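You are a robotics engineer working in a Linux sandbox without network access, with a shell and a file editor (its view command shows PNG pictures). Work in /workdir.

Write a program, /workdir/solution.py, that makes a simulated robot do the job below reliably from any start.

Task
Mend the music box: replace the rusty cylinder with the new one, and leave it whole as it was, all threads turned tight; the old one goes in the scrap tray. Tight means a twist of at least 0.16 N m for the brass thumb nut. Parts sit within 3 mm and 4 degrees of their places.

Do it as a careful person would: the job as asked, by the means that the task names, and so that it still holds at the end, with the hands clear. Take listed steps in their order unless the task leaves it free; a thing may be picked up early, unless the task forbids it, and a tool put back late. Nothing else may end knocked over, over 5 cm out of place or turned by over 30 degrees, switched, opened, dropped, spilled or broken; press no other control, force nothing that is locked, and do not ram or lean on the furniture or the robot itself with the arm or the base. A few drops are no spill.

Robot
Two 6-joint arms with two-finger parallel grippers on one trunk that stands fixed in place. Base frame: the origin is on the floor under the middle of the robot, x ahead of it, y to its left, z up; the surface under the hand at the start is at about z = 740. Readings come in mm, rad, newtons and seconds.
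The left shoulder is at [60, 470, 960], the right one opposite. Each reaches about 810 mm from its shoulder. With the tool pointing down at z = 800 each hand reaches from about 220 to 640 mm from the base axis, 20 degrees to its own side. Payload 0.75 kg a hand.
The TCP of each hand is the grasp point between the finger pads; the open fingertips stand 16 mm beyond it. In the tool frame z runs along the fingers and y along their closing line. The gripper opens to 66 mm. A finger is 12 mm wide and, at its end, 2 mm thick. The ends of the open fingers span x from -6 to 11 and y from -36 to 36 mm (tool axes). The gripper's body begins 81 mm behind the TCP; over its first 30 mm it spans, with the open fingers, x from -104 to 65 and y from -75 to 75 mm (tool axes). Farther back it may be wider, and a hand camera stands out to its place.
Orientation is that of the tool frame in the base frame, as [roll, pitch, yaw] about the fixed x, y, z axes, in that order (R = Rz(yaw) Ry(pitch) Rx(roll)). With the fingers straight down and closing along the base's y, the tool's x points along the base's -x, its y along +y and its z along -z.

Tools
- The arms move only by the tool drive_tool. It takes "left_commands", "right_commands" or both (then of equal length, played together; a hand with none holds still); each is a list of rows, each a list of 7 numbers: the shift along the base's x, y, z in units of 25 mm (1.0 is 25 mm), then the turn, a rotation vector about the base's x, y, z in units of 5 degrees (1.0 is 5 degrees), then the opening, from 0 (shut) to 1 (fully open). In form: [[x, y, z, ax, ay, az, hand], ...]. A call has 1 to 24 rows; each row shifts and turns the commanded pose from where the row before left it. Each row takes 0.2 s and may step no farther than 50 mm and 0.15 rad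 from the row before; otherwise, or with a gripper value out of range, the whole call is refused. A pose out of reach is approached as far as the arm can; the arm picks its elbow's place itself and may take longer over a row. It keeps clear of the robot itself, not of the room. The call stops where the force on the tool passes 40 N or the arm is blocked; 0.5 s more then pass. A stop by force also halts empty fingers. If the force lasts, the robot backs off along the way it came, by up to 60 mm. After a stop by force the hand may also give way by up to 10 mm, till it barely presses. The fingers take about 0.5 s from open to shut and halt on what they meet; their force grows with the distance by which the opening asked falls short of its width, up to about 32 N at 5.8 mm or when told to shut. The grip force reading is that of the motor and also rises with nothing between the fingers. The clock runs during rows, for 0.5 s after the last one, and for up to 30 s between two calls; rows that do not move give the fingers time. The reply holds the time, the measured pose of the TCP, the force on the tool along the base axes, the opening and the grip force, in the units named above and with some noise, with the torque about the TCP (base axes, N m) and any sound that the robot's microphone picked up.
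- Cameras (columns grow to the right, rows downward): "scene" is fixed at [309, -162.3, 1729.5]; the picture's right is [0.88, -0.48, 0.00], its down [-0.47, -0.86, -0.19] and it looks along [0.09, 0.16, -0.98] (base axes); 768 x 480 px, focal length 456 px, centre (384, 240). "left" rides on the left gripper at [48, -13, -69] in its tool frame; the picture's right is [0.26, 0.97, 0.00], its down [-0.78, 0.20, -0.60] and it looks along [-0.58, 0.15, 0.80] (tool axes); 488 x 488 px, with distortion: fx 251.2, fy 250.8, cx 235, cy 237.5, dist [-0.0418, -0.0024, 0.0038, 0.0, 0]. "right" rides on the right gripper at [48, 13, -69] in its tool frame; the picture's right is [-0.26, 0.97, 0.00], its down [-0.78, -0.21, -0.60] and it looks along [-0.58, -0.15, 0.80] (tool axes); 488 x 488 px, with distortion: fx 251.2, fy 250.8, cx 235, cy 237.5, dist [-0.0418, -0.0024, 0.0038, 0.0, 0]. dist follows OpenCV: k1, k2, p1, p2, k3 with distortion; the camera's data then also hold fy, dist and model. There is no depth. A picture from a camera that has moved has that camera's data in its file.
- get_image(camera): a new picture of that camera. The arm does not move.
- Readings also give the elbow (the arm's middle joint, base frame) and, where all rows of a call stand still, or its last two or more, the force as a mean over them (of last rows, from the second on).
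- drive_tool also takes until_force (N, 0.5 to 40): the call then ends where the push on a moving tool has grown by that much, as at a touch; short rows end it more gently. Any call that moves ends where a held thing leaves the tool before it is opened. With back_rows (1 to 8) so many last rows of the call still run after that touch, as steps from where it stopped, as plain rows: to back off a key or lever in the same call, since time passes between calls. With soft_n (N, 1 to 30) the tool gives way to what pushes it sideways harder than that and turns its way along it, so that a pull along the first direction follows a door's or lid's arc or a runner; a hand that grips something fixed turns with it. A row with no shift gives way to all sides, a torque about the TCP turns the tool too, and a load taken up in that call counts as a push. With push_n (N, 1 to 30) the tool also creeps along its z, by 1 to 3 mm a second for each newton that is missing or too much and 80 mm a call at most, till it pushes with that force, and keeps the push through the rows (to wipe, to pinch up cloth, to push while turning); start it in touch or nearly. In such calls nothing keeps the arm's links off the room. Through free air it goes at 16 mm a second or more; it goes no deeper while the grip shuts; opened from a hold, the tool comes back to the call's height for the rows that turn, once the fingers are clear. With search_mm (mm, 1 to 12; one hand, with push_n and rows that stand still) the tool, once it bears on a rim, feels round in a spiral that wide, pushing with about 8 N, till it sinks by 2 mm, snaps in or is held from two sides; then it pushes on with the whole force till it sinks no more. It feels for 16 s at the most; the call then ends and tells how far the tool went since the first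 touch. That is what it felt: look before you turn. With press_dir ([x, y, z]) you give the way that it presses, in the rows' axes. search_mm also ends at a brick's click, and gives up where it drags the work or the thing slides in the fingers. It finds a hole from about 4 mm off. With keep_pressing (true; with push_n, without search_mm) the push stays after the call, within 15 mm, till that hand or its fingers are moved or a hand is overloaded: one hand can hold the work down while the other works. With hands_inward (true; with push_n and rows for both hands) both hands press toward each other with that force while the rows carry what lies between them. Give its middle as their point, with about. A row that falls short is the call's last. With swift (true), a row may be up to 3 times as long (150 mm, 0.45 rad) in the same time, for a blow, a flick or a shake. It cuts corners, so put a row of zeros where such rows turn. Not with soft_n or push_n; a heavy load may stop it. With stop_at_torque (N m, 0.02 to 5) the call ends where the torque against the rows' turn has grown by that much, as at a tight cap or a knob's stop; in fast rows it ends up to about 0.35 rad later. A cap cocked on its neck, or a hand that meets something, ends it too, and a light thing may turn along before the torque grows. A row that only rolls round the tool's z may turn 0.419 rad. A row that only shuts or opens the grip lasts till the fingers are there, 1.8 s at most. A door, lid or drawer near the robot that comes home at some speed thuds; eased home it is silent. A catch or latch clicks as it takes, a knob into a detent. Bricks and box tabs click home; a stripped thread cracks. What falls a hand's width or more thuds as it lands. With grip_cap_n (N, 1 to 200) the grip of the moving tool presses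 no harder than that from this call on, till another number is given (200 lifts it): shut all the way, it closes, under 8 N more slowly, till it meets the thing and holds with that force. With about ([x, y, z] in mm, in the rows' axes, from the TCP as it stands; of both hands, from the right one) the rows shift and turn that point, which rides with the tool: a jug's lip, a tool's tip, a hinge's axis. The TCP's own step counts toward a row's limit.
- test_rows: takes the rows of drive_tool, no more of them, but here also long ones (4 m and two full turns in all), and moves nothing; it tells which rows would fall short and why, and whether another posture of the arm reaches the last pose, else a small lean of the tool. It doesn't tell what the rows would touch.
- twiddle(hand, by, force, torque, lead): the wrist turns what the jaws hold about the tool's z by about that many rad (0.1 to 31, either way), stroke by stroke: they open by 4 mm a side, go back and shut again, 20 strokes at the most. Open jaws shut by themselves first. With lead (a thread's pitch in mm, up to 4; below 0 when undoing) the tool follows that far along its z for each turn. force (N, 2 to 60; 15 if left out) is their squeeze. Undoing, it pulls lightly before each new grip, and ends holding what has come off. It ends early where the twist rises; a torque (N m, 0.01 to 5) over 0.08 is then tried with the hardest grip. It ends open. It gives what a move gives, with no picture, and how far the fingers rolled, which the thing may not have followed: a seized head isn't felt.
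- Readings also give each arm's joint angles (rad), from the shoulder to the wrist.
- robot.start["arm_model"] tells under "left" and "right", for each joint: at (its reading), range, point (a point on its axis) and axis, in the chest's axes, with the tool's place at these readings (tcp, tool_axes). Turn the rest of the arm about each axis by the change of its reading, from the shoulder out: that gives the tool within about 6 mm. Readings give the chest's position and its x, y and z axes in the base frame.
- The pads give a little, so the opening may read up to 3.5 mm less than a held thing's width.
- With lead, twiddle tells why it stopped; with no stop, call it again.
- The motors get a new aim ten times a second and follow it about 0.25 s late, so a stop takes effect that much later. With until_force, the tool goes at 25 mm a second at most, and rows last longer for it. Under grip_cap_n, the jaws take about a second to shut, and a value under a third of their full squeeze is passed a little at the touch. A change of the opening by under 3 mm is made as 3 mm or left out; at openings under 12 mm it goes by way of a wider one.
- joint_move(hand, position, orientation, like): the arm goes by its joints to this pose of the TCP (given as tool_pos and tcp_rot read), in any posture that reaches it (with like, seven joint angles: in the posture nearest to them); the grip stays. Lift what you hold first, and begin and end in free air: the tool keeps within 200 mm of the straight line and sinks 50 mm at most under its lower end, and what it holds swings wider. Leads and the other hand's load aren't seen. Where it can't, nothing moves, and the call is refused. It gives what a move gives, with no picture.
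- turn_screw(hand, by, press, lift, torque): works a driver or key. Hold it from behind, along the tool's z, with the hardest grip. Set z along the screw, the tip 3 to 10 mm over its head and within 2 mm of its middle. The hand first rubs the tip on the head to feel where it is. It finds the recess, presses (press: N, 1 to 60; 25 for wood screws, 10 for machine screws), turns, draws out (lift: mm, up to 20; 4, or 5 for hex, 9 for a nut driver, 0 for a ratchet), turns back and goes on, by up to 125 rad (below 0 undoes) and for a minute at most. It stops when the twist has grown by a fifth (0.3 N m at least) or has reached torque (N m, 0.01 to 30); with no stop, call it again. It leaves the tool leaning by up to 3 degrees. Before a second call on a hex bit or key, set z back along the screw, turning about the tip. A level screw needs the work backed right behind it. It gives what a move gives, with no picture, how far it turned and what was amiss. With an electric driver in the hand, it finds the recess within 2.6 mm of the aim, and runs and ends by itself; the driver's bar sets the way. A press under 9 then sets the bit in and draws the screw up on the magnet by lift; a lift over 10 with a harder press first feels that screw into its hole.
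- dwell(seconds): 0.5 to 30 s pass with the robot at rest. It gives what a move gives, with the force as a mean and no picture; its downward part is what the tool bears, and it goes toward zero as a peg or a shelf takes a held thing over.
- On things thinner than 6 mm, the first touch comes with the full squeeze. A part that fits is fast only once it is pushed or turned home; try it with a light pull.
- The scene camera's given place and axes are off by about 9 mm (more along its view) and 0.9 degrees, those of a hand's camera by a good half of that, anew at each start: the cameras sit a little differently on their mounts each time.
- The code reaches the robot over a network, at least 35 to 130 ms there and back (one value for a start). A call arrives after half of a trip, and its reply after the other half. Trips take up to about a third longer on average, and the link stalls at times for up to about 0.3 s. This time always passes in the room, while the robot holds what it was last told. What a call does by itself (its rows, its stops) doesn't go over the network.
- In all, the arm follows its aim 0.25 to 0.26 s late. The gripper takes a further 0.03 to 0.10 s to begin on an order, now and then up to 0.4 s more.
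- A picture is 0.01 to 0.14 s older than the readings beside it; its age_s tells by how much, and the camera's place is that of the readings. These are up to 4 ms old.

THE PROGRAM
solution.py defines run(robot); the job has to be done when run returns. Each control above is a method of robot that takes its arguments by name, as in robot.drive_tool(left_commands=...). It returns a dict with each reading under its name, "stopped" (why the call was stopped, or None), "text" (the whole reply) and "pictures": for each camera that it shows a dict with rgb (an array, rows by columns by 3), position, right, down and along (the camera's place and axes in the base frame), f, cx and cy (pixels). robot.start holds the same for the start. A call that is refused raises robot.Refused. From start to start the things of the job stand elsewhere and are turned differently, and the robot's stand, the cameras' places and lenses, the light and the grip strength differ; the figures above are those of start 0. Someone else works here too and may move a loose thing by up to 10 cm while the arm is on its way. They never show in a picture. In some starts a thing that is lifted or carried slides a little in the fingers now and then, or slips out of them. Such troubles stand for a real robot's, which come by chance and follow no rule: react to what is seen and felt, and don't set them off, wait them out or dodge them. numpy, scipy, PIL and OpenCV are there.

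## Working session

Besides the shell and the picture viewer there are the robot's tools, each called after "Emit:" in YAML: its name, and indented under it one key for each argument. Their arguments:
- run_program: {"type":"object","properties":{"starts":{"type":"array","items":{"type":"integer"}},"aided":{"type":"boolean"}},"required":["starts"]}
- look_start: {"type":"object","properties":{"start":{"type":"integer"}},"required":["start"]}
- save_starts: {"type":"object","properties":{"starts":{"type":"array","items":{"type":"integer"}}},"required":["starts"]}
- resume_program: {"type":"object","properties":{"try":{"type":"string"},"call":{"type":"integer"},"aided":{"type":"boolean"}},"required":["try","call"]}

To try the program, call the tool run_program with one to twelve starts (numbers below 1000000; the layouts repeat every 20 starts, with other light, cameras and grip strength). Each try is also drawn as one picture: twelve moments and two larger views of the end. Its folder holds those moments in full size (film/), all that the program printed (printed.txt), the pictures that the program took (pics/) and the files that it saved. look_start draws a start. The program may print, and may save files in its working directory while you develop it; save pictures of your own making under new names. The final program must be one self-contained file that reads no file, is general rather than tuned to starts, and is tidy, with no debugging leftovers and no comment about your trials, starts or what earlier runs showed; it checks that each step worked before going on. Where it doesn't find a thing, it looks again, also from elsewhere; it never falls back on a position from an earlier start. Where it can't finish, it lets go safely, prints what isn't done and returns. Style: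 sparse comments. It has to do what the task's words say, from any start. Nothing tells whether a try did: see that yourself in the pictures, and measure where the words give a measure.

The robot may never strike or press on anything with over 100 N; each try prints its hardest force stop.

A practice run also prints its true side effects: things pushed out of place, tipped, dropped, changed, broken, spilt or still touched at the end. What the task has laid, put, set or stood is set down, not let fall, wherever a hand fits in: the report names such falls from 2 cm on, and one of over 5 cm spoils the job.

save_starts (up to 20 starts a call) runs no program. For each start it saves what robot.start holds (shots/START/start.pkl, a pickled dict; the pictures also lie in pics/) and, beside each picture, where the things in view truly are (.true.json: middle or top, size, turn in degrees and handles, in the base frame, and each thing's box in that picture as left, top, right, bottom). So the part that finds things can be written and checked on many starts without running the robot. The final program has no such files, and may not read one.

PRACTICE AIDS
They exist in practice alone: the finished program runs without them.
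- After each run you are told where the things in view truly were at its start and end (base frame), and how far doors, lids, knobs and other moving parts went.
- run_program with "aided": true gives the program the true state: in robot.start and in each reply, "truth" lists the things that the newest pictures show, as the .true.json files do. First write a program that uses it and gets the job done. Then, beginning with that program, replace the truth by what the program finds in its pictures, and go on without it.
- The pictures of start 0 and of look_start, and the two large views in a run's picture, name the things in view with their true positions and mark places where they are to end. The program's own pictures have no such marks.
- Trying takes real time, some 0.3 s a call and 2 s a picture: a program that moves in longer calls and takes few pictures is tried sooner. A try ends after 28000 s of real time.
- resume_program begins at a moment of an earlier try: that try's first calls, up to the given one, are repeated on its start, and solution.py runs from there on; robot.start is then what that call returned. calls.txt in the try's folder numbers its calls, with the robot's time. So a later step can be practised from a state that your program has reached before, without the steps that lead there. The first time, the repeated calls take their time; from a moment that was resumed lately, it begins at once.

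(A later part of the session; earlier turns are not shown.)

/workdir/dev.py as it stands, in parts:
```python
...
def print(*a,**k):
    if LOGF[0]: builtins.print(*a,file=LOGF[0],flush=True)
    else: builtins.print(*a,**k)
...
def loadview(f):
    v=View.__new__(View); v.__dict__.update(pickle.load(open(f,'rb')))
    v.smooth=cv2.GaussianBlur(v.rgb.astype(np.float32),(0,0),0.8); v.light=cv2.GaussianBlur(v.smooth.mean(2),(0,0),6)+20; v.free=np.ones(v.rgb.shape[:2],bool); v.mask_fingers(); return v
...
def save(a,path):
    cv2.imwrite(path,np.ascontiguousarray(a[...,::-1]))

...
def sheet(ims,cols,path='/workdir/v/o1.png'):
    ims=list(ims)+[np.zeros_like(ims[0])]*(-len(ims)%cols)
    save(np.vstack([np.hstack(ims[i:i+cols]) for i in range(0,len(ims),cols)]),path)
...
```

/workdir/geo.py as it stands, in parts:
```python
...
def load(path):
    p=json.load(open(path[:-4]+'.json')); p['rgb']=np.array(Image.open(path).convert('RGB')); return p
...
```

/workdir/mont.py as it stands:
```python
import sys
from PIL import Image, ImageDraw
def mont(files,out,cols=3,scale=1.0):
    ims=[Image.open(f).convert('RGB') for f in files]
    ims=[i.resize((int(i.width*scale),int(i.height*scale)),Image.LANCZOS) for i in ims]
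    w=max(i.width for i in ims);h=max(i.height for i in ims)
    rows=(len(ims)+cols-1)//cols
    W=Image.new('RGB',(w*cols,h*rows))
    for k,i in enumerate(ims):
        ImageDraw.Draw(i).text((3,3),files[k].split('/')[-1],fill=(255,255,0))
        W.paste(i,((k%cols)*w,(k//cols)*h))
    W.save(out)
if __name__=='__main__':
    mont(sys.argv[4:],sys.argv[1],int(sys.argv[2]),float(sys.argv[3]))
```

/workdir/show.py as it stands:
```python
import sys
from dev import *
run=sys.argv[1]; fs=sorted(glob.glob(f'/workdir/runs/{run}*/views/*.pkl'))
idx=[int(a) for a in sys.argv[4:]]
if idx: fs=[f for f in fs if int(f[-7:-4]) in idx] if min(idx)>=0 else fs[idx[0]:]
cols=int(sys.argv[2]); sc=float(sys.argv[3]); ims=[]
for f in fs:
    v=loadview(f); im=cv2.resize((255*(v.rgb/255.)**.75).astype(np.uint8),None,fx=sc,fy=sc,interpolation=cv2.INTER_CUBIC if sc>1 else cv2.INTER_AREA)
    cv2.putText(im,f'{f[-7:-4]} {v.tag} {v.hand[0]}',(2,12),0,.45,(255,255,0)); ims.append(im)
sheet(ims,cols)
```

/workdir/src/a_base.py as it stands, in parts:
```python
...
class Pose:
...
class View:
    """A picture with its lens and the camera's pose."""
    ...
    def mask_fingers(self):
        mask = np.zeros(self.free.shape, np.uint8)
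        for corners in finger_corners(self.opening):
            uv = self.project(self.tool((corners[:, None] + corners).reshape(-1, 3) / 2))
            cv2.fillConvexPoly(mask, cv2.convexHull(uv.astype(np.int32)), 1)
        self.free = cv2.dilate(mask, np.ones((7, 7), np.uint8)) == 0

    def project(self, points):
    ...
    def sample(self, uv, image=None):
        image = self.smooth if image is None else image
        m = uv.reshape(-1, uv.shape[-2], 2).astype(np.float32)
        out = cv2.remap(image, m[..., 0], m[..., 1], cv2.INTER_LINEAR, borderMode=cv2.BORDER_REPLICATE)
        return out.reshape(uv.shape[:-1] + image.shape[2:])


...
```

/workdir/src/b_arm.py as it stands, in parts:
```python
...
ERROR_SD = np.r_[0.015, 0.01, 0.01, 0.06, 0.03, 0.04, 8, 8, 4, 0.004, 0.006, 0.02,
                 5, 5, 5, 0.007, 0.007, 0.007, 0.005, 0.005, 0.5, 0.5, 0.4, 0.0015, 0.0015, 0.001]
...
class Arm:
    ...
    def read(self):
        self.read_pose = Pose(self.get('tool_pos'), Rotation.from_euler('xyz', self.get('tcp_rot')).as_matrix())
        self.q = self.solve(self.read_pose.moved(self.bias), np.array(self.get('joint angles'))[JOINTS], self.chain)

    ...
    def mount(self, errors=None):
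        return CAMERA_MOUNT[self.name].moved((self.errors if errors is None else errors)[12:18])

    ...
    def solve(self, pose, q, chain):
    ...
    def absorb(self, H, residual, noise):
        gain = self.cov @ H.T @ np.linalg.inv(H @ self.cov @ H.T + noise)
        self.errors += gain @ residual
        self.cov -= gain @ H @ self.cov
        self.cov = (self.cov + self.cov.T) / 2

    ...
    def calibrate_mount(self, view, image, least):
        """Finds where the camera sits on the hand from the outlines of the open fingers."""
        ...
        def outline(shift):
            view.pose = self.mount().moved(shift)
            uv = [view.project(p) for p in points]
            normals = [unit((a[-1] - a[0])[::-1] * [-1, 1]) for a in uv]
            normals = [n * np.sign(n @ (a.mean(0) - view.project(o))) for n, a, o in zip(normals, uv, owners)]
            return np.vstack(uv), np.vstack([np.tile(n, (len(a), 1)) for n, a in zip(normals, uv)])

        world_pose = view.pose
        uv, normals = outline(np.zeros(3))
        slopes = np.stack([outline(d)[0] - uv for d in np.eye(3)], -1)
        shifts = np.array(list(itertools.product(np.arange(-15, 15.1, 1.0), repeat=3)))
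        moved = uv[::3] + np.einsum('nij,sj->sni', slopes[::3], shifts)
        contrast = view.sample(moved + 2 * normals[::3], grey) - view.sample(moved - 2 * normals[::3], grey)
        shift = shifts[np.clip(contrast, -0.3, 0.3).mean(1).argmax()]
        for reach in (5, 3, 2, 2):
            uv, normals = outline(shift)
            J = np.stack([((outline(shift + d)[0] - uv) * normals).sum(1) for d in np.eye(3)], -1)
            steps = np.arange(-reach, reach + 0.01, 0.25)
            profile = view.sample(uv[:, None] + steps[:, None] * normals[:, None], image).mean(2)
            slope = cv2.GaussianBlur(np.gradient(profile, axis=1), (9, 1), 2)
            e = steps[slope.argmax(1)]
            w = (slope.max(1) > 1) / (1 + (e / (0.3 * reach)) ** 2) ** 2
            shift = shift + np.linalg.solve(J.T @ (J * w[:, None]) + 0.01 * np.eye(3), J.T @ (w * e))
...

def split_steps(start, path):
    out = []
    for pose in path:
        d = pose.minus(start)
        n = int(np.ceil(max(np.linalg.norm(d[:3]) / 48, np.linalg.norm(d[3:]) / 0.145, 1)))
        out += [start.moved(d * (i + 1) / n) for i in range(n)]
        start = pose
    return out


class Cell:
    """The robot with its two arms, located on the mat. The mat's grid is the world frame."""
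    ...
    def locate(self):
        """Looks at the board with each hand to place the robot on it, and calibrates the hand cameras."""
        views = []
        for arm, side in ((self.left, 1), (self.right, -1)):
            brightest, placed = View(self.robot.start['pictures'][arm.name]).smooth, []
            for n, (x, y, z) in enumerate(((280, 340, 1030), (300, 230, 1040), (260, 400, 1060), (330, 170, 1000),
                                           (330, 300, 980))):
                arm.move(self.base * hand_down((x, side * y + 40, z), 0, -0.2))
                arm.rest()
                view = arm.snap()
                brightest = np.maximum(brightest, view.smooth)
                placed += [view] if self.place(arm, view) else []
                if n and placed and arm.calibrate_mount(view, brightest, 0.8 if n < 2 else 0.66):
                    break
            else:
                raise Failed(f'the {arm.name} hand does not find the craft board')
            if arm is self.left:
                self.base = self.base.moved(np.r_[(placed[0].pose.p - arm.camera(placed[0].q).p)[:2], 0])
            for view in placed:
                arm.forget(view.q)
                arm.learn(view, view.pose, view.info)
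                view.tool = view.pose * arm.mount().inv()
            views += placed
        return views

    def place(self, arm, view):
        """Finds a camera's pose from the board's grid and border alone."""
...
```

```bash
cd /workdir; tail -60 runs/029_start201/log.txt | cut -c1-170 | head -42; cat runs/029_start204/log.txt | cut -c1-150 | head -30; python3 show.py 029_start201 4 0.7 -4; cp v/o1.png v/o2.png; ls runs/029_start204/pics; python3 mont.py v/o1.png 4 0.7 runs/029_start204/pics/*left*.png
```

```text
 > reach_for l thumb nut  
 > travel l [ 80.5 163.7 835.5]
  c821 t1010 l n8 p   81.3  164.5  882.6 tilt 0.3 q5  2.65 op 66.0 F  -4.1   2.4  -0.2 Tz  0.01 
  c822 t1012 l n2 p   79.3  164.5  837.4 tilt 0.3 q5  2.65 op 66.0 F   1.4  -0.9   1.3 Tz  0.00 
  look v102 grid 4485 0.97 [ 0.16  0.1   0.11  0.   -0.04  0.03]
   fit v102 thumb nu s4.0 share 0.54 n 169 d   0.1  -0.0   0.0 |   0.0   0.0   0.0
  c824 t1014 l n6 p   78.9  164.2  800.1 tilt 0.2 q5  2.64 op 36.0 F   0.4   0.4   1.3 Tz -0.01 
  look v103 grid 4215 0.94 [ 0.13 -0.1   0.1  -0.   -0.06  0.01]
   fit v103 thumb nu s2.0 share 0.49 n 169 d  -0.3   0.1   0.0 |   0.0   0.0   0.0
  c826 t1016 l n5 p   82.8  161.8  789.9 tilt 0.3 q5  2.65 op 36.0 F  -2.9   2.7   0.3 Tz  0.01 
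 > creep l [ 80.4 163.7 775.5]    
  c827 t1016 l n1 p   84.5  160.9  789.8 tilt 0.9 q5  2.65 op 36.0 F   0.2   0.7   1.1 Tz -0.02 
  c828 t1017 l n1 p   81.5  162.2  786.2 tilt 0.4 q5  2.65 op 36.0 F   0.3  -0.7   0.0 Tz -0.02 
  c829 t1018 l n1 p   81.3  162.7  785.0 tilt 0.5 q5  2.65 op 36.0 F   1.0  -1.2   1.7 Tz  0.01 
  c830 t1019 l n1 p   80.7  163.5  783.1 tilt 0.6 q5  2.65 op 36.0 F   1.0  -0.1   0.9 Tz  0.01 
  c831 t1020 l n1 p   80.7  164.2  781.0 tilt 0.5 q5  2.64 op 36.0 F   1.3  -0.2   1.5 Tz  0.04 
  c832 t1021 l n1 p   80.9  164.1  779.4 tilt 0.7 q5  2.65 op 36.0 F   1.1  -1.7   1.3 Tz -0.01 
  c833 t1022 l n1 p   79.9  164.6  777.0 tilt 0.5 q5  2.65 op 36.0 F   0.1  -0.3   0.9 Tz  0.01 
  c834 t1022 l n1 p   79.9  164.6  775.7 tilt 0.5 q5  2.65 op 36.0 F   0.9   0.7   1.7 Tz -0.02 
 < creep left 0.2
  c835 t1024 l n1 p   79.9  164.8  775.1 tilt 0.3 q5  2.65 op 25.0 F  -2.3   1.7   1.9 Tz -0.01 
  look v104 grid 3688 0.88 [-0.4   0.12 -0.15  0.15 -0.09 -0.03]
   fit v104 thumb nu s2.0 share 0.54 n 143 d   0.1   0.1  -0.4 |   0.0   0.0   0.0
 > lift l 
  c837 t1026 l n8 p   78.3  165.7  787.9 tilt 0.4 q5  2.64 op 25.0 F  -0.4   0.1  -2.6 Tz -0.04 
  c838 t1027 l n2 p   80.5  164.8  798.8 tilt 0.5 q5  2.65 op 25.0 F   2.9  -1.2  -3.0 Tz  0.02 
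 > seat l thumb nut [82. 12. 77.]   
 > travel l [  7.5  16.4 882.5]
  c839 t1029 l n7 p   80.1  163.7  885.1 tilt 0.8 q5  2.64 op 0.0 F  -0.4   0.5  -1.3 Tz -0.02 stopped in row 6 (left hand): the held thing left the tool; the commanded p
Traceback (most recent call last):
  File "/workdir/dev.py", line 120, in play
    try: r=step()
           ~~~~^^
  File "/workdir/dev.py", line 115, in <lambda>
    ('bridge',j.take_bridge_off),('scrap',j.scrap_old),('new',j.fit_new),('bridge2',j.fit_bridge),('on0',lambda:j.screw_on(*N[0])),('on1',lambda:j.screw_on(*N[1])),
                                                                                                                                                 ~~~~~~~~~~^^^^^^^
  File "/workdir/src/f_job.py", line 247, in screw_on
    self.start_nut(nut, seat)
    ~~~~~~~~~~~~~~^^^^^^^^^^^
  File "/workdir/src/f_job.py", line 217, in start_nut
    if self.seat(arm, nut, seat * flat(0, 0, 0, (tool * nut.local).yaw - self.case.pose.yaw), 8, 30, 6.5):
       ~~~~~~~~~^^^^^^^^^^^^^^^^^^^^^^^^^^^^^^^^^^^^^^^^^^^^^^^^^^^^^^^^^^^^^^^^^^^^^^^^^^^^^^^^^^^^^^^^^
Traceback (most recent call last):
  File "/workdir/dev.py", line 120, in play
    try: r=step()
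           ~~~~^^
  File "/workdir/src/f_job.py", line 20, in survey
    self.overviews = self.cell.locate()
                     ~~~~~~~~~~~~~~~~^^
  File "/workdir/src/b_arm.py", line 343, in locate
    raise Failed(f'the {arm.name} hand does not find the craft board')
dev.Failed: the left hand does not find the craft board

FAILED in survey Failed('the left hand does not find the craft board')  call 15
== checkpoint fail call 15 t 18.3
  look v0 grid 3477 0.99 [  3.66 -18.09 -18.02   3.03  -0.14   0.81]
  look v1 grid 3687 0.98 [-5.43  3.51  5.79 -0.32 -0.94  0.75]
000_left.json
000_left.png
000_right.json
000_right.png
000_scene.json
000_scene.png
003_left.json
003_left.png
007_left.json
007_left.png
010_left.json
010_left.png
014_left.json
014_left.png
018_left.json
018_left.png
019_left.json
019_left.png
020_right.json
020_right.png
```

View /workdir/v/o1.png

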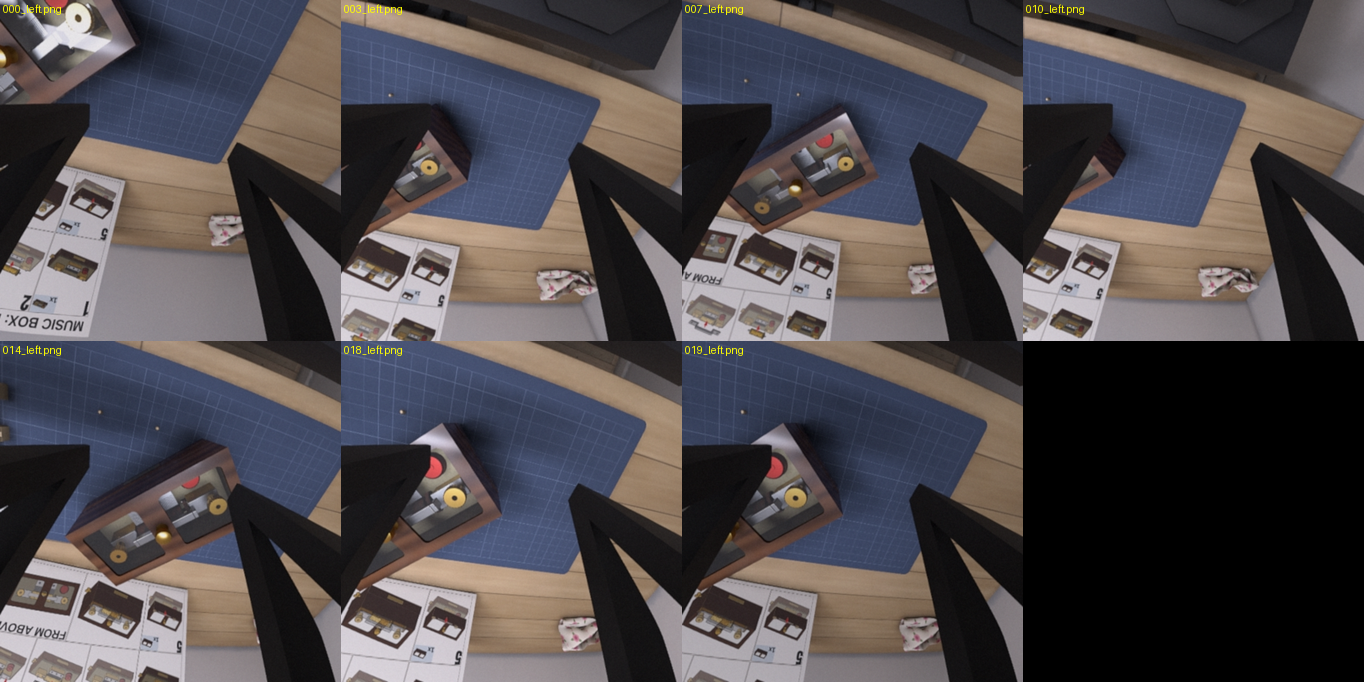

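View /workdir/v/o2.png

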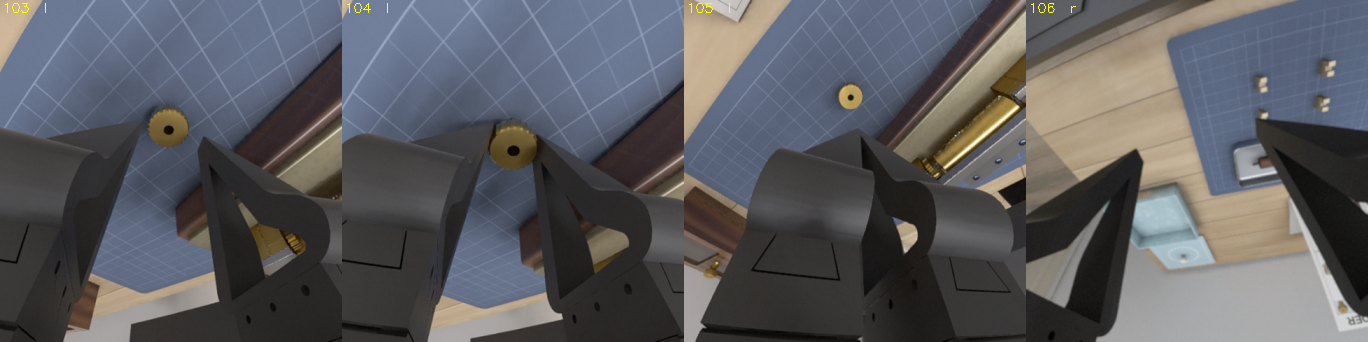

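```bash
cd /workdir; cat runs/029_start204/pics/003_left.json | head -c 900; echo; cat > t5.py <<'E'
from dev import *
import json,sys
from PIL import Image
def pic(f):
    d=json.load(open(f[:-4]+'.json')); d['rgb']=np.array(Image.open(f).convert('RGB')); return d
class R:
    def __init__(s,st): s.start=st; s.n=0
def test(run,hand,show=False,nmax=5):
    st=pickle.load(open('shots/4/start.pkl','rb'))
    cell=Cell(R(st)); arm=getattr(cell,hand)
    fs=sorted(glob.glob(f'runs/{run}/pics/*_{hand}.png'))
    br=View(pic(fs[0])).smooth
    for n,f in enumerate(fs[1:1+nmax]):
        v=View(pic(f)); tool=v.given*CAMERA_MOUNT[hand].inv(); v.q=arm.solve(tool,arm.q,arm.chain); v.tool=tool; v.mask_fingers()
        br=np.maximum(br,v.smooth)
        ok=cell.place(arm,v); r=arm.calibrate_mount(v,br,2)
        print(n,ok,arm.mount_stat)
    return arm,v,br
if __name__=='__main__':
    arm,v,br=test('029_start204','left')
    v.pose=Pose(arm.mount_stat[0],arm.mount().R)
    im=cv2.resize((255*(br/255)**.6).astype(np.uint8),None,fx=2.5,fy=2.5,interpolation=cv2.INTER_CUBIC)
    for side in (1,-1):
        lines = FINGER_NEAR if (side < 0) else FINGER_FAR
        for (a,b),n in zip(lines,(8,24,20)):
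            for u in (v.project((np.linspace(a,b,n)+[0,33,0])*[1,side,1])+.5)*2.5-.5: cv2.circle(im,tuple(np.round(u).astype(int)),1,(0,255,0),-1)
    save(im[250:1000],'v/o1.png')
E
python3 t5.py
```

```text
{"position": [245.0, 368.4, 1108.8], "right": [-0.2511, 0.9668, 0.0482], "down": [0.876, 0.2057, 0.4363], "along": [0.4118, 0.1519, -0.8985], "f": 251.2, "cx": 235.0, "cy": 237.5, "fy": 250.8, "dist": [-0.0418, -0.0024, 0.0038, 0.0, 0], "model": "radial", "age_s": 0.044}
0 True (array([ 34.29,  -9.46, -56.36]), np.float64(0.125))
1 True (array([ 34.29,  -9.46, -56.37]), np.float64(0.1346153846153846))
2 True (array([ 34.31,  -9.46, -56.41]), np.float64(0.1346153846153846))
3 True (array([ 34.32,  -9.47, -56.41]), np.float64(0.1346153846153846))
4 True (array([ 34.95,  -9.44, -56.33]), np.float64(0.1346153846153846))
```

View /workdir/v/o1.png

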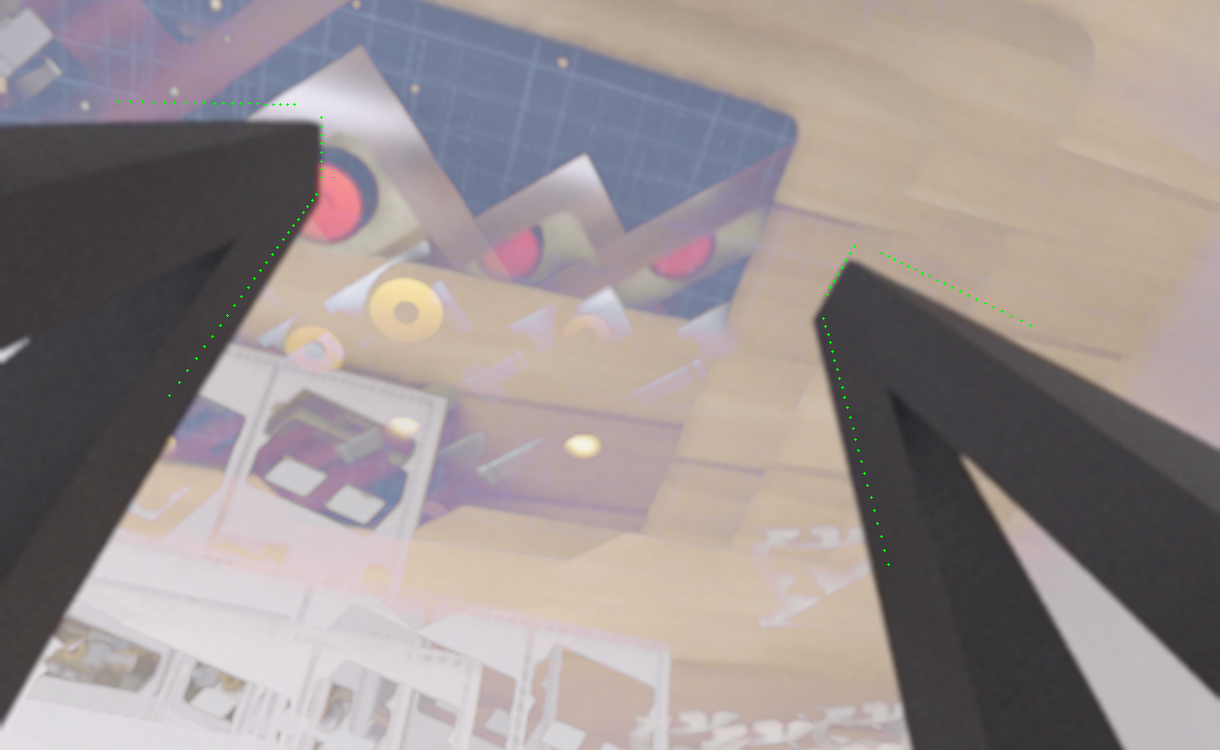

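```bash
cd /workdir; python3 - <<'E'
s=open('src/b_arm.py').read()
old=s[s.index("        uv, normals = outline(np.zeros(3))\n"):s.index("        for reach in (5, 3, 2, 2):")]
new='''        normals, shift = outline(np.zeros(3))[1][::3], np.zeros(3)
        for size, blur in ((2.0, 5), (0.5, 2)):
            shifts = shift + size * np.array(list(itertools.product(range(-11, 12), repeat=3)))
            uv = view.project(np.vstack(points)[::3] - shifts[:, None])
            contrast = view.sample(uv + blur * normals, grey) - view.sample(uv - blur * normals, grey)
            shift = shifts[np.clip(contrast, -0.3, 0.3).mean(1).argmax()]
'''
s=s.replace(old,new)
open('src/b_arm.py','w').write(s)
E
python3 t5.py; python3 - <<'E'
from t5 import *
for r in ['029_start200','029_start201','029_start202']+['012_start%d'%i for i in range(100,110)]:
    for h in ('left','right'):
        import io,contextlib
        with contextlib.redirect_stdout(io.StringIO()):
            a,v,b=test(r,h,nmax=2)
        print(r,h,a.mount_stat[0]-a.mount().p,round(a.mount_stat[1],2))
E
```

```text
0 True (array([ 37.33,  -9.4 , -56.62]), np.float64(0.6538461538461539))
1 True (array([ 37.34,  -9.41, -56.65]), np.float64(0.6538461538461539))
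2 True (array([ 37.33,  -9.41, -56.66]), np.float64(0.6538461538461539))
3 True (array([ 37.18,  -9.45, -56.67]), np.float64(0.3269230769230769))
4 True (array([ 37.03,  -9.52, -56.88]), np.float64(0.3173076923076923))
029_start200 left [-5.62  2.87  4.27] 0.81
029_start200 right [ 1.02  1.12 -3.93] 0.99
029_start201 left [-0.47 -2.79 -6.79] 1.0
029_start201 right [ 1.37 -2.83 -1.93] 0.8
029_start202 left [-0.36  4.06 -7.62] 0.92
029_start202 right [-0.48  3.15 -2.64] 0.86
012_start100 left [-0.78 -2.68  1.74] 0.82
012_start100 right [ 0.21  0.68 -4.81] 0.67
012_start101 left [-2.34  2.09 -2.33] 0.9
012_start101 right [-0.28  2.8  -1.3 ] 0.98
012_start102 left [ 0.94 -3.15 -7.58] 1.0
012_start102 right [ 4.75  2.2  -2.65] 0.79
012_start103 left [  1.6   -3.26 -13.85] 1.0
012_start103 right [-0.41 -2.24 -2.  ] 0.94
012_start104 left [-2.78 -0.9   2.2 ] 0.99
012_start104 right [-0.92 -1.5  -5.69] 0.89
012_start105 left [-1.38 -0.28  0.68] 1.0
012_start105 right [-0.88 -4.04 -3.82] 0.94
012_start106 left [-0.13  1.09 -3.43] 0.98
012_start106 right [-0.93 -1.48 -3.23] 0.73
012_start107 left [-0.4   0.22 -0.99] 0.97
012_start107 right [-1.35 -1.69 -5.89] 1.0
012_start108 left [0.11 0.38 1.61] 0.8
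012_start108 right [ -2.26   0.67 -10.92] 1.0
012_start109 left [ 2.28 -3.39 -6.38] 1.0
012_start109 right [ 1.2  -1.63 -3.85] 0.87
```

```bash
cd /workdir; python3 - <<'E'
s=open('src/b_arm.py').read()
old=s[s.index("        for reach in (5, 3, 2, 2):"):s.index("def split_steps")]
new='''        shift, prior = np.r_[shift, 0, 0, 0], np.diag([0, 0, 0, 1, 1, 1] / ERROR_SD[12:18] ** 2) + 0.01 * np.eye(6)
        for reach in (5, 4, 3, 2, 2):
            uv, normals = outline(shift)
            J = np.stack([((outline(shift + d * 1e-3)[0] - uv) * normals).sum(1) * 1e3 for d in np.eye(6)], -1)
            steps = np.arange(-reach, reach + 0.01, 0.25)
            profile = view.sample(uv[:, None] + steps[:, None] * normals[:, None], image).mean(2)
            slope = cv2.GaussianBlur(np.gradient(profile, axis=1), (9, 1), 2)
            e = steps[slope.argmax(1)]
            w = (slope.max(1) > 1) / (1 + (e / (0.3 * reach)) ** 2) ** 2
            info = J.T @ (J * w[:, None])
            shift = shift + np.linalg.solve(info + prior, J.T @ (w * e) - prior @ shift)
        view.pose = world_pose
        good = (np.abs(e) < 0.8) & (slope.max(1) > 1)
        self.mount_stat = (self.mount().p + shift[:3], good.mean(), np.degrees(shift[3:]), e)
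        if good.mean() < least or min(good[:52].mean(), good[52:].mean()) < 0.4:
            return False
        self.absorb(np.eye(26)[12:18], shift, np.linalg.inv(info / 4 + 1e-3 * prior) + np.diag([0.3, 0.25, 0.4, 0, 0, 0]) ** 2)
        return True


'''
s=s.replace(old,new)
open('src/b_arm.py','w').write(s)
E
python3 - <<'E'
from t5 import *
import io,contextlib
for r in ['029_start204','029_start200','029_start201','029_start202']+['012_start%d'%i for i in range(100,110)]:
    for h in ('left','right')[:1 if '204' in r else 2]:
        with contextlib.redirect_stdout(io.StringIO()):
            a,v,b=test(r,h,nmax=2)
        e=a.mount_stat[3]; seg=np.split(e,np.cumsum([8,24,20,8,24]))
        print(r,h[0],a.mount_stat[0]-a.mount().p,round(a.mount_stat[1],2),a.mount_stat[2],np.array([[np.median(x[:len(x)//2]),np.median(x[len(x)//2:])] for x in seg]).ravel())
E
```

```text
029_start204 l [-10.29   3.36  12.88] 0.79 [ 0.28 -0.08 -0.36] [-0.5  -0.5   0.    0.25 -0.25  0.25 -2.   -1.62 -0.12  2.    0.    0.  ]
029_start200 l [-5.44  2.51  4.49] 0.84 [-0.17 -0.2  -0.13] [-0.12 -0.25  0.12  0.    0.    0.   -1.   -1.75 -0.12  2.    0.25 -0.25]
029_start200 r [ 1.02  1.2  -3.84] 1.0 [-0.15 -0.02  0.24] [ 0.25  0.12  0.    0.    0.   -0.12  0.25  0.    0.    0.    0.   -0.25]
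029_start201 l [-0.65 -2.81 -6.91] 1.0 [-0.05  0.15  0.05] [ 0.    0.    0.25 -0.25  0.    0.    0.12  0.25  0.    0.    0.    0.  ]
029_start201 r [ 1.09 -1.84 -1.55] 1.0 [0.22 0.2  0.66] [ 0.   -0.12  0.    0.12  0.    0.25  0.25  0.5   0.   -0.25 -0.25 -0.25]
029_start202 l [-0.55  2.75 -7.31] 1.0 [-0.65  0.05 -0.32] [ 0.25  0.25  0.   -0.25 -0.25 -0.25 -0.25 -0.25  0.    0.38  0.25  0.  ]
029_start202 r [-0.55  2.86 -2.56] 1.0 [-0.45  0.04  0.19] [ 0.25  0.25  0.   -0.25  0.    0.   -0.12 -0.25  0.    0.    0.    0.  ]
012_start100 l [-0.65 -2.1   1.91] 0.99 [ 0.56 -0.1  -0.1 ] [-0.25  0.    0.    0.12  0.    0.    0.12  0.12  0.   -0.25  0.   -0.12]
012_start100 r [ 0.54  0.53 -5.32] 0.99 [ 0.37 -0.19 -0.57] [ 0.25 -0.12 -0.25  0.    0.   -0.25  0.    0.    0.    0.    0.25  0.  ]
012_start101 l [-2.37  1.11 -2.24] 0.99 [-0.57 -0.01 -0.16] [ 0.    0.    0.25 -0.25  0.    0.   -0.25 -0.38 -0.12  0.25  0.25  0.  ]
012_start101 r [-0.39  2.29 -1.57] 0.98 [-0.2   0.18 -0.22] [ 0.25  0.25  0.   -0.25  0.    0.    0.    0.12  0.    0.    0.    0.  ]
012_start102 l [ 0.8  -3.07 -7.81] 1.0 [ 0.18  0.1  -0.12] [ 0.12  0.    0.12 -0.25  0.    0.    0.25  0.25  0.   -0.25  0.12  0.  ]
012_start102 r [ 4.44  2.29 -3.71] 0.97 [-0.36  0.33  0.28] [ 0.75  0.5   0.5  -0.5   0.    0.    0.    0.25  0.   -0.25 -0.25  0.  ]
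012_start103 l [  1.45  -2.98 -14.02] 1.0 [0.08 0.13 0.12] [ 0.25  0.25  0.   -0.25  0.    0.    0.5   0.5   0.   -0.25  0.   -0.12]
012_start103 r [-0.64 -1.16 -1.82] 0.99 [0.47 0.1  0.37] [ 0.   -0.25  0.    0.25  0.12  0.12  0.25  0.38  0.   -0.25 -0.25  0.  ]
012_start104 l [-2.65 -0.68  2.3 ] 1.0 [ 0.28 -0.13 -0.09] [-0.5  -0.25  0.    0.25  0.12  0.25 -0.25 -0.25  0.12  0.    0.    0.  ]
012_start104 r [-0.68 -0.87 -5.18] 1.0 [ 0.15 -0.25  0.4 ] [ 0.   -0.25  0.    0.12  0.38  0.    0.    0.12  0.    0.    0.   -0.25]
012_start105 l [-1.19 -0.48  0.92] 1.0 [-0.06 -0.2  -0.11] [-0.25 -0.25  0.    0.    0.    0.   -0.25 -0.12  0.    0.    0.    0.  ]
012_start105 r [-0.83 -3.17 -3.71] 1.0 [ 0.34 -0.07  0.33] [ 0.   -0.25 -0.25  0.25  0.    0.    0.    0.12  0.    0.   -0.12  0.  ]
012_start106 l [-0.19  0.49 -3.29] 0.98 [-0.3  -0.   -0.16] [ 0.12  0.    0.    0.    0.    0.   -0.12  0.    0.    0.    0.    0.  ]
012_start106 r [-0.91 -0.86 -2.48] 1.0 [ 0.05 -0.09  0.49] [-0.12 -0.25  0.    0.25  0.    0.    0.   -0.12  0.    0.    0.    0.  ]
012_start107 l [-0.27 -0.16 -0.72] 0.99 [-0.29 -0.13 -0.02] [ 0.    0.    0.    0.    0.    0.   -0.12  0.    0.    0.    0.    0.  ]
012_start107 r [-1.2  -1.04 -5.58] 1.0 [ 0.22 -0.18  0.32] [ 0.   -0.25  0.    0.    0.25  0.    0.    0.12  0.    0.    0.   -0.25]
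012_start108 l [0.19 0.03 2.21] 1.0 [ 0.06 -0.14 -0.37] [0.   0.   0.   0.   0.   0.   0.   0.   0.   0.   0.12 0.  ]
012_start108 r [ -1.98   1.05 -10.6 ] 1.0 [ 0.14 -0.24  0.17] [ 0.    0.   -0.25  0.25  0.25  0.    0.   -0.12  0.    0.    0.   -0.25]
012_start109 l [ 2.14 -3.2  -6.66] 1.0 [ 0.17  0.13 -0.02] [ 0.    0.    0.25 -0.25  0.    0.    0.25  0.25  0.   -0.25  0.12 -0.25]
012_start109 r [ 1.02 -1.21 -3.73] 0.99 [0.02 0.13 0.36] [ 0.25  0.12 -0.12  0.    0.    0.    0.12  0.5   0.   -0.12 -0.25  0.  ]
```

```bash
cd /workdir; sed -i 's/arm.calibrate_mount(view, brightest, 0.8 if n < 2 else 0.66)/arm.calibrate_mount(view, brightest, 0.9 - 0.1 * n)/' src/b_arm.py; cat > digest.py <<'E'
"""short digest of a run's log: python3 digest.py 029_start200"""
import sys,re,glob
for pat in sys.argv[1:]:
  for d in sorted(glob.glob(f'/workdir/runs/{pat}*')):
    print('=====',d[14:]); out=[]
    for l in open(d+'/log.txt'):
        l=l.rstrip()
        m=re.match(r'   fit v(\d+) (.{8}) s(\S+) share (\S+) n +(\d+) d (.*)',l)
        if m:
            d_=[float(x) for x in m[6].replace('|','').split()]; s=float(m[3]); sh=float(m[4])
            if s!=5 and s!=1.5 and (max(map(abs,d_[:3]))>2 or max(map(abs,d_[3:]))>2 or sh<.33): out.append('[v%s %s s%g %.2f %s]'%(m[1],m[2].strip(),s,sh,' '.join('%.0f'%x for x in d_)))
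        elif l.startswith('== checkpoint'): w=l.split(); print(w[2],w[4],' '.join(out)); out=[]
        elif 'stopped' in l and 'torque' not in l: out.append('STOP '+l.split()[0]+l[l.index('stopped')+7:][:70])
        elif l.startswith(' > reach_for'): out.append('R')
        elif l.startswith(' > find'): out.append('FIND')
        elif l.startswith(' < creep'):
            x=float(l.split()[-1])
            if abs(x)>1.5: out.append('left%.1f'%x)
        elif l.startswith('height'): out.append('h%.1f'%float(l.split()[1]))
        elif l.startswith('twists'): out.append('tw'+' '.join(l[l.index('[')+1:l.index(']')].split()[-3:])+' g'+l.split()[-1])
        elif l.startswith('  look'):
            w=l.split()
            if int(w[3])<100 or float(w[4])<.75: out.append('(%s grid %s %s)'%(w[1],w[3],w[4]))
        elif l.startswith(('FAILED','step','!')): out.append(l)
    print(' '.join(out))
E
python3 digest.py 029_start20[012]; grep -n "left the tool" runs/029_start201/log.txt
```

```text
===== 029_start200
survey 19 FIND FIND FIND
open 52 R
slid 102 R [v10 case s4 0.55 -1 3 0 0 0 -0]
nut0 204 R
nut1 331 R
bridge 366 R
scrap 434 R [v57 rusty cy s4 0.18 1 -2 -1 0 -2 -2] [v57 rusty cy s14 0.50 -3 14 0 -0 2 -2] R
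new 560 R R left2.5
bridge2 603 R
on0 774 R h5.4 h4.5 h3.6 h2.9 h2.0 h1.1 h0.3 h0.1 tw0.18 0.22 0.25 g33.1
on1 969 R h5.4 h4.5 h3.7 h2.8 h2.0 h1.2 h0.5 h0.0 tw0.13 0.15 0.21 g33.1 h0.1 tw0.15 0.25 0.27 g33.1
back 1021 R
cover 1060 R
end 1061 

===== 029_start201
survey 19 FIND FIND FIND
open 63 R
slid 144 R R R
nut0 249 R
nut1 389 R left-1.6 [v50 thumb nu s2 0.54 0 0 -3 0 0 0]
bridge 423 R [v55 bridge s2 0.55 0 0 -4 1 -0 -1] left-2.1
scrap 487 R [v61 rusty cy s4 0.51 -7 -2 0 2 0 0] R
new 613 R [v69 new cyli s2 0.31 1 1 -0 0 1 -0] R left5.8 left3.1
bridge2 658 R [v84 bridge s2 0.61 -1 -1 -2 -0 0 0] left-1.8
on0 820 R h5.4 h4.1 h3.2 h2.4 h1.7 h0.8 h0.1 h-0.2 tw0.16 0.21 0.23 g32.9
fail 839 R STOP c839 in row 6 (left hand): the held thing left the tool; the commanded pos FAILED in on1 Slipped(<dev.Part object at 0x7f3b511f5350>) thumb nut call 839

===== 029_start202
survey 19 FIND FIND FIND
open 54 R left-1.6 (v6 grid 0 0.00) [v6 cover s2 0.59 3 3 0 2 -2 -0]
slid 104 R
nut0 222 R
nut1 350 R
bridge 382 R
scrap 447 R R left2.9
new 536 R [v67 new cyli s4 0.45 -1 0 -2 -0 -0 0] [v67 new cyli s14 0.45 -1 0 -3 -0 -0 0] R [v71 new cyli s2 0.48 -1 0 -2 0 0 -1]
bridge2 579 R
on0 693 R h5.5 h4.3 h3.4 h2.7 h2.1 h1.0 h0.3 h0.0 tw0.16 0.22 0.23 g32.6
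on1 897 R h5.6 h4.7 h4.0 h3.2 h2.3 left-1.8 h1.3 h0.4 h0.4 tw0.17 0.21 0.27 g33.0
back 954 R left-1.7
cover 994 R (v129 grid 0 0.00) (v130 grid 0 0.00)
end 995 

1254:  c839 t1029 l n7 p   80.1  163.7  885.1 tilt 0.8 q5  2.64 op 0.0 F  -0.4   0.5  -1.3 Tz -0.02 stopped in row 6 (left hand): the held thing left the tool; the commanded pose is now the measured one
```

```bash
cd /workdir; awk '/checkpoint open/,/checkpoint slid/' runs/029_start201/log.txt | grep -E "draw|reach_for|checkpoint|board" | cut -c1-170 | awk '/board/{if($0~/\[ *0\. +0\. +0\./)print; next}{print}'; awk '/checkpoint scrap/,/checkpoint new/' runs/029_start201/log.txt | grep -vE "^  c[0-9]|look" | cut -c1-120
```

```text
== checkpoint open call 63 t 80.0
 > reach_for l bridge  
   draw [-68.7   44.02   0.  ] pull [ 8.01 -0.92 -0.8 ] cmd [-0.    9.74  2.46] moved [-0.01 -0.01  0.  ] z 846.1 op 11.4
   draw [-68.7   44.02   0.  ] pull [ 4.5   1.21 -0.3 ] cmd [-0.    5.05  2.36] moved [-0.06  0.08  0.  ] z 846.1 op 11.4
   draw [-68.69  44.03   0.  ] pull [2.27 3.5  1.1 ] cmd [-0.    0.01  2.08] moved [-0.05 -0.08  0.  ] z 846.2 op 11.4
   draw [-68.7   44.02   0.  ] pull [1.36 3.14 5.1 ] cmd [-0.    0.82  1.28] moved [ 0.01 -0.01  0.  ] z 846.2 op 11.4
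   draw [-68.7   44.02   0.  ] pull [2.06 3.57 9.7 ] cmd [-6.74  4.17  0.36] moved [-0.56  0.05  0.  ] z 846.2 op 11.4
   draw [-68.7   44.03   0.  ] pull [-17.34   4.93   2.1 ] cmd [ 0.   -3.13  1.88] moved [ 0.29 -0.12  0.  ] z 846.1 op 11.4
   draw [-68.71  44.01   0.  ] pull [-16.13   4.03   5.1 ] cmd [ 0.   -1.15  1.28] moved [-0.22  0.06  0.  ] z 846.1 op 11.4
   draw [-68.7   44.02   0.  ] pull [-17.54   4.     5.3 ] cmd [ 0.   -1.1   1.24] moved [-0.22  0.06  0.  ] z 846.1 op 11.4
   draw [-68.7   44.03   0.  ] pull [-16.19   3.82   6.2 ] cmd [-6.74  3.63  1.06] moved [-8.79  2.25  0.  ] z 846.1 op 11.6
   draw [-59.3  42.2   0. ] pull [-17.81   4.93   4.9 ] cmd [ 0.   -2.61  1.32] moved [-0.12 -0.21  0.  ] z 846.4 op 11.4
   draw [-59.32  42.18   0.  ] pull [-14.33   3.35   9.8 ] cmd [-6.54  5.48  0.34] moved [-6.27  2.24  0.  ] z 846.6 op 11.4
   draw [-53.02  40.43   0.  ] pull [-17.15   4.37   5.3 ] cmd [ 0.   -1.03  1.24] moved [-0.31  0.09  0.  ] z 846.6 op 11.4
   draw [-53.02  40.44   0.  ] pull [-14.82   4.32   8.8 ] cmd [-6.4   3.87  0.54] moved [-6.98  2.24  0.  ] z 846.8 op 11.6
   draw [-45.54  38.14   0.  ] pull [-17.27   4.6    7.1 ] cmd [-6.2   3.97  0.88] moved [-7.22  3.03  0.  ] z 846.7 op 11.6
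   draw [-38.29  35.37   0.  ] pull [-15.83   4.83   7.8 ] cmd [-5.99  4.15  0.74] moved [-6.26  3.14  0.  ] z 847.2 op 11.6
   draw [-32.01  32.67   0.  ] pull [-14.03   5.27   8.9 ] cmd [-5.77  3.86  0.52] moved [-4.67  2.36  0.  ] z 847.2 op 11.6
   draw [-27.27  30.44   0.  ] pull [-15.21   5.42   9.2 ] cmd [-5.57  4.09  0.46] moved [-6.1   3.88  0.  ] z 847.3 op 11.4
   draw [-20.95  26.84   0.  ] pull [-11.62   5.89  10.6 ] cmd [-5.27  3.81  0.18] moved [-4.18  2.79  0.  ] z 847.2 op 11.6
   draw [-16.44  24.17   0.  ] pull [-14.05   6.38   8.9 ] cmd [-4.99  3.39  0.52] moved [-6.33  4.37  0.  ] z 847.3 op 11.6
   draw [-9.94 20.07  0.  ] pull [-12.18   5.73  10.  ] cmd [-4.43  5.97  0.3 ] moved [-3.08  2.16  0.  ] z 847.7 op 11.6
   draw [-6.89 18.03  0.  ] pull [-13.7    6.13   9.5 ] cmd [-4.06  5.74  0.4 ] moved [-6.    5.43  0.  ] z 848.0 op 11.6
 > reach_for l bridge  
 > reach_for l bridge  
== checkpoint slid call 144 t 155.0
== checkpoint scrap call 487 t 608.9
 > pick r new cylinder 
 > reach_for r new cylinder  
 > travel r [ -59.2 -225.7  829. ]
   fit v67 new cyli s4.0 share 0.39 n 334 d  -0.4  -0.5   1.8 |  -0.3  -0.5  -0.6
   fit v67 new cyli s14.0 share 0.39 n 334 d  -0.4  -0.5   1.8 |  -0.3  -0.5  -0.6
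   fit v67 new cyli s5.0 share 0.39 n 334 d  -0.3  -0.5  -0.4 |  -0.9  -1.5  -0.3
   fit v67 new cyli s5.0 share 0.29 n 291 d  -1.5  -1.6  -4.9 |   0.4   0.6   4.0
   fit v67 new cyli s5.0 share 0.18 n 335 d   7.4   1.8   2.4 |   2.9  -0.1   0.0
   fit v67 new cyli s5.0 share 0.22 n 308 d   3.0   0.6  -1.3 |  -0.3  -0.0   1.7
   fit v67 new cyli s5.0 share 0.30 n 305 d  -0.7  -0.3  -5.3 |   1.5   2.7  -3.1
   fit v67 new cyli s5.0 share 0.24 n 329 d  -2.4  -0.4  -6.7 |  -0.7  -1.1   0.6
   fit v67 new cyli s5.0 share 0.30 n 305 d  -4.3   1.6  -5.8 |   0.3   0.6  -0.1
   fit v67 new cyli s5.0 share 0.36 n 323 d  -2.7  -0.5  -1.5 |  -0.3  -0.4   1.4
   fit v68 new cyli s2.0 share 0.38 n 327 d  -0.2  -0.1  -0.5 |   0.2   0.3  -0.1
   fit v68 new cyli s14.0 share 0.38 n 327 d  -0.2  -0.1  -0.5 |   0.2   0.3  -0.1
   fit v68 new cyli s5.0 share 0.38 n 327 d  -0.2  -2.1  -1.0 |  -0.7  -1.1  -0.4
   fit v68 new cyli s5.0 share 0.29 n 297 d  -0.8  -0.7  -4.1 |  -0.3  -0.6  -2.9
   fit v68 new cyli s5.0 share 0.36 n 159 d   1.8   0.4  -5.6 |   2.0  -0.0   0.3
   fit v68 new cyli s5.0 share 0.27 n 316 d  -2.2   0.3  -2.6 |  -0.2  -0.3   0.2
   fit v68 new cyli s5.0 share 0.26 n 329 d   0.6  -1.1  -4.3 |   1.1   1.9   0.3
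   fit v68 new cyli s5.0 share 0.31 n 299 d   0.1  -2.1  -3.1 |   0.2   0.3   2.2
   fit v68 new cyli s5.0 share 0.32 n 297 d   1.2  -2.6  -3.8 |  -0.3  -0.5   0.1
   fit v68 new cyli s5.0 share 0.38 n 327 d  -2.2  -0.1  -1.0 |  -0.6  -1.1  -2.8
 > creep r [ -58.8 -226.8  770.3]    
 < creep left -0.1
   fit v69 new cyli s2.0 share 0.31 n 291 d   0.6   1.4  -0.4 |   0.5   0.9  -0.3
   fit v69 new cyli s8.0 share 0.34 n 284 d   0.8   1.8   0.0 |   0.2   0.4   0.6
 > lift r 
 > put r new cylinder [-134.   -76.   760.3]
 > travel r [-134.4  -73.4  796.8]
   fit v70 new cyli s2.0 share 0.37 n 283 d   0.4  -0.0   0.2 |  -0.1  -0.0   1.0
   fit v70 new cyli s8.0 share 0.37 n 280 d   0.4  -0.0   0.1 |  -0.1  -0.0   1.0
 > creep r [-134.7  -73.4  771.6]
 < creep left -1.1
 > let_go r new cylinder [-135.5  -75.8  760.3]
   fit v71 new cyli s4.0 share 0.42 n 333 d   0.1   0.2  -2.0 |  -0.8  -0.2  -0.2
   fit v71 new cyli s14.0 share 0.42 n 333 d   0.1   0.2  -2.0 |  -0.8  -0.2  -0.2
 > pick l new cylinder   
 > reach_for l new cylinder  
 > travel l [-136.1  -72.7  829.3]
 > travel r [-117.8 -387.6 1000. ]
   fit v72 new cyli s4.0 share 0.52 n 303 d  -0.0  -1.2   0.2 |  -1.3  -0.3  -0.5
   fit v73 new cyli s2.0 share 0.49 n 294 d   0.2  -0.1  -0.1 |  -0.4  -0.1   0.2
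 > creep l [-135.8  -74.5  769.3]    
 < creep left -0.1
   fit v74 new cyli s2.0 share 0.46 n 223 d  -0.6   0.3   1.3 |   0.9   0.2  -0.0
 > lift l 
 > seat l new cylinder [ 0.  12.  68.3]  
 > travel l [ -7.4  93.8 867. ]
   fit v75 new cyli s2.0 share 0.47 n 214 d   0.8  -0.5   1.2 |  -1.0  -0.3   1.3
   fit v75 case     s4.0 share 0.35 n 120 d   0.8   0.4   0.0 |   0.0   0.0  -1.4
   fit v76 new cyli s2.0 share 0.50 n 215 d  -0.7   0.3  -0.7 |   0.8   0.2  -0.7
   fit v76 case     s2.0 share 0.41 n 117 d  -1.1  -0.5   0.0 |   0.0   0.0   1.1
 > creep l [ -7.7  93.8 821.4]
 < creep left 5.8
   fit v77 new cyli s2.0 share 0.43 n 214 d  -0.2   0.0  -0.2 |  -1.0  -0.3   0.3
   fit v77 new cyli s8.0 share 0.43 n 215 d  -0.2   0.0  -0.2 |  -1.0  -0.3   0.3
   fit v77 case     s1.0 share 0.43 n 218 d   0.1  -0.1   0.0 |   0.0   0.0  -0.1
   fit v78 new cyli s2.0 share 0.45 n 224 d   1.1  -0.4   0.8 |  -1.0  -0.3   1.0
   fit v78 new cyli s8.0 share 0.45 n 214 d   0.3  -0.8   0.1 |   0.6   0.1  -0.8
   fit v78 case     s2.0 share 0.36 n 112 d   1.3   0.5   0.0 |   0.0   0.0  -0.5
 > creep l [ -7.1  94.1 820.8]
 < creep left 3.1
   fit v79 new cyli s2.0 share 0.49 n 194 d  -0.6  -0.4  -0.6 |   1.8   0.5  -1.5
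   fit v79 case     s1.0 share 0.39 n 210 d  -1.5  -0.6   0.0 |   0.0   0.0   0.5
   fit v80 new cyli s2.0 share 0.46 n 215 d   0.1  -0.0   0.1 |  -0.1  -0.0   0.1
   fit v80 case     s2.0 share 0.33 n 115 d   0.7   0.4   0.0 |   0.0   0.0  -0.7
 > creep l [ -7.4  94.6 821.3]
 < creep left 0.9
   fit v81 new cyli s2.0 share 0.46 n 192 d   0.1  -0.0   0.0 |   0.1   0.0   0.1
   fit v81 case     s1.0 share 0.41 n 221 d  -0.7  -0.4   0.0 |   0.0   0.0   0.7
 > let_go l new cylinder [-12.7  93.5 814.3] case
== checkpoint new call 613 t 750.5
```

```bash
cd /workdir; cat meas.py | head -70; python3 - <<'E'
from dev import *
ims=[]
for r,i in (('201',68),('201',69),('201',73),('201',74),('201',76),('201',77)):
    v=loadview(f'runs/029_start{r}/views/{i:03d}.pkl')
    im=cv2.resize((255*(v.rgb/255.)**.7).astype(np.uint8)[20:380,80:400],None,fx=1.5,fy=1.5,interpolation=cv2.INTER_CUBIC); ims.append(im)
sheet(ims,3)
E
```

```text
from dev import *
import json
def truth_of(start):
    t={}
    for f in glob.glob(f'/workdir/shots/{start}/**/*.true.json',recursive=True):
        j=json.load(open(f)); 
        for x in (j['things'] if isinstance(j,dict) else j): t.setdefault(x['name']+str(np.round(x.get('centre',0))),x)
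    return list(t.values())
def ortho(v,F,z,xr,yr,s=4,grid=10,plane='xy'):
    xs=np.arange(xr[0],xr[1],1/s); ys=np.arange(yr[1],yr[0],-1/s)
    X,Y=np.meshgrid(xs,ys); Z=np.full_like(X,z)
    P={'xy':np.dstack([X,Y,Z]),'xz':np.dstack([X,Z,Y]),'yz':np.dstack([Z,X,Y])}[plane]
    uv=v.project(F(P)).astype(np.float32)
    im=cv2.remap(v.rgb,uv[...,0],uv[...,1],cv2.INTER_CUBIC)
    im=(255*(im/255.)**0.7).astype(np.uint8)
    for x in range(int(np.ceil(xr[0]/grid))*grid,int(xr[1]),grid):
        u=int((x-xr[0])*s); im[::6,u]=(0,255,0); cv2.putText(im,str(x),(u+1,10),0,0.33,(255,255,0))
    for y in range(int(np.ceil(yr[0]/grid))*grid+grid,int(yr[1]),grid):
        w=int((yr[1]-y)*s); im[w,::6]=(0,255,0); cv2.putText(im,str(y),(0,w-1),0,0.33,(255,255,0))
    return im
def tri(obs):
    A=np.zeros((3,3));b=np.zeros(3);L=[]
    for v,uv in obs:
        d=unit(v.rays(np.array([uv],float))[0]@v.pose.R.T); M=np.eye(3)-np.outer(d,d); A+=M;b+=M@v.pose.p;L.append((M,v.pose.p))
    p=np.linalg.solve(A,b); return p,[np.linalg.norm(M@(p-c)) for M,c in L]
def fit_params(builder,p0,views,pose,others=(),names=None,its=6,sd=2.0):
    """builder(p)->Shape ; least squares on the shape's numbers"""
    p=np.array(p0,float)
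    for it in range(its):
        Js=[];W=[];S=[]
        sh=builder(p)
        for v in views:
            po=pose if isinstance(pose,Pose) else pose(v)
            s=Sighting(v,sh,po,others,4)
            if not len(s.points): continue
            eye=po.inv()(v.pose.p); P,_=sh.edges(eye)
            idx=[np.argmin(np.abs(P-q).sum(1)) for q in s.points]
            J=[]
            for k in range(len(p)):
                for h in (1e-3,-1e-3):
                    q=p.copy(); q[k]+=h; P2,_=builder(q).edges(eye)
                    if len(P2)==len(P): break
                J.append(((v.project(po(P2[idx]))-s.uv)*s.normals).sum(1)/h if len(P2)==len(P) else np.zeros(len(idx)))
            Js.append(np.array(J).T); w,st=s.peaks(); W.append(w); S.append(st)
        J=np.vstack(Js);W=np.vstack(W);S=np.vstack(S); x=np.zeros(len(p))
        for width in np.repeat([2.5,1.5] if it<its-2 else [1,.8],4):
            e=W-(J@x)[:,None]; w=S*np.exp(-.5*(e/width)**2); w/=w.sum(1,keepdims=True)+.25
            info=J.T@(J*w.sum(1)[:,None])+np.eye(len(p))/sd**2
            x=x+np.linalg.solve(info,J.T@(w*e).sum(1)-(p+x-p0)/sd**2)
        p+=x
    print('share',(S*np.exp(-.5*(e/.8)**2)).max(1).mean())
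    if names: print(' '.join('%s=%.2f(%.2f)'%a for a in zip(names.split(),p,np.sqrt(np.diag(np.linalg.inv(info))))))
    return p
```

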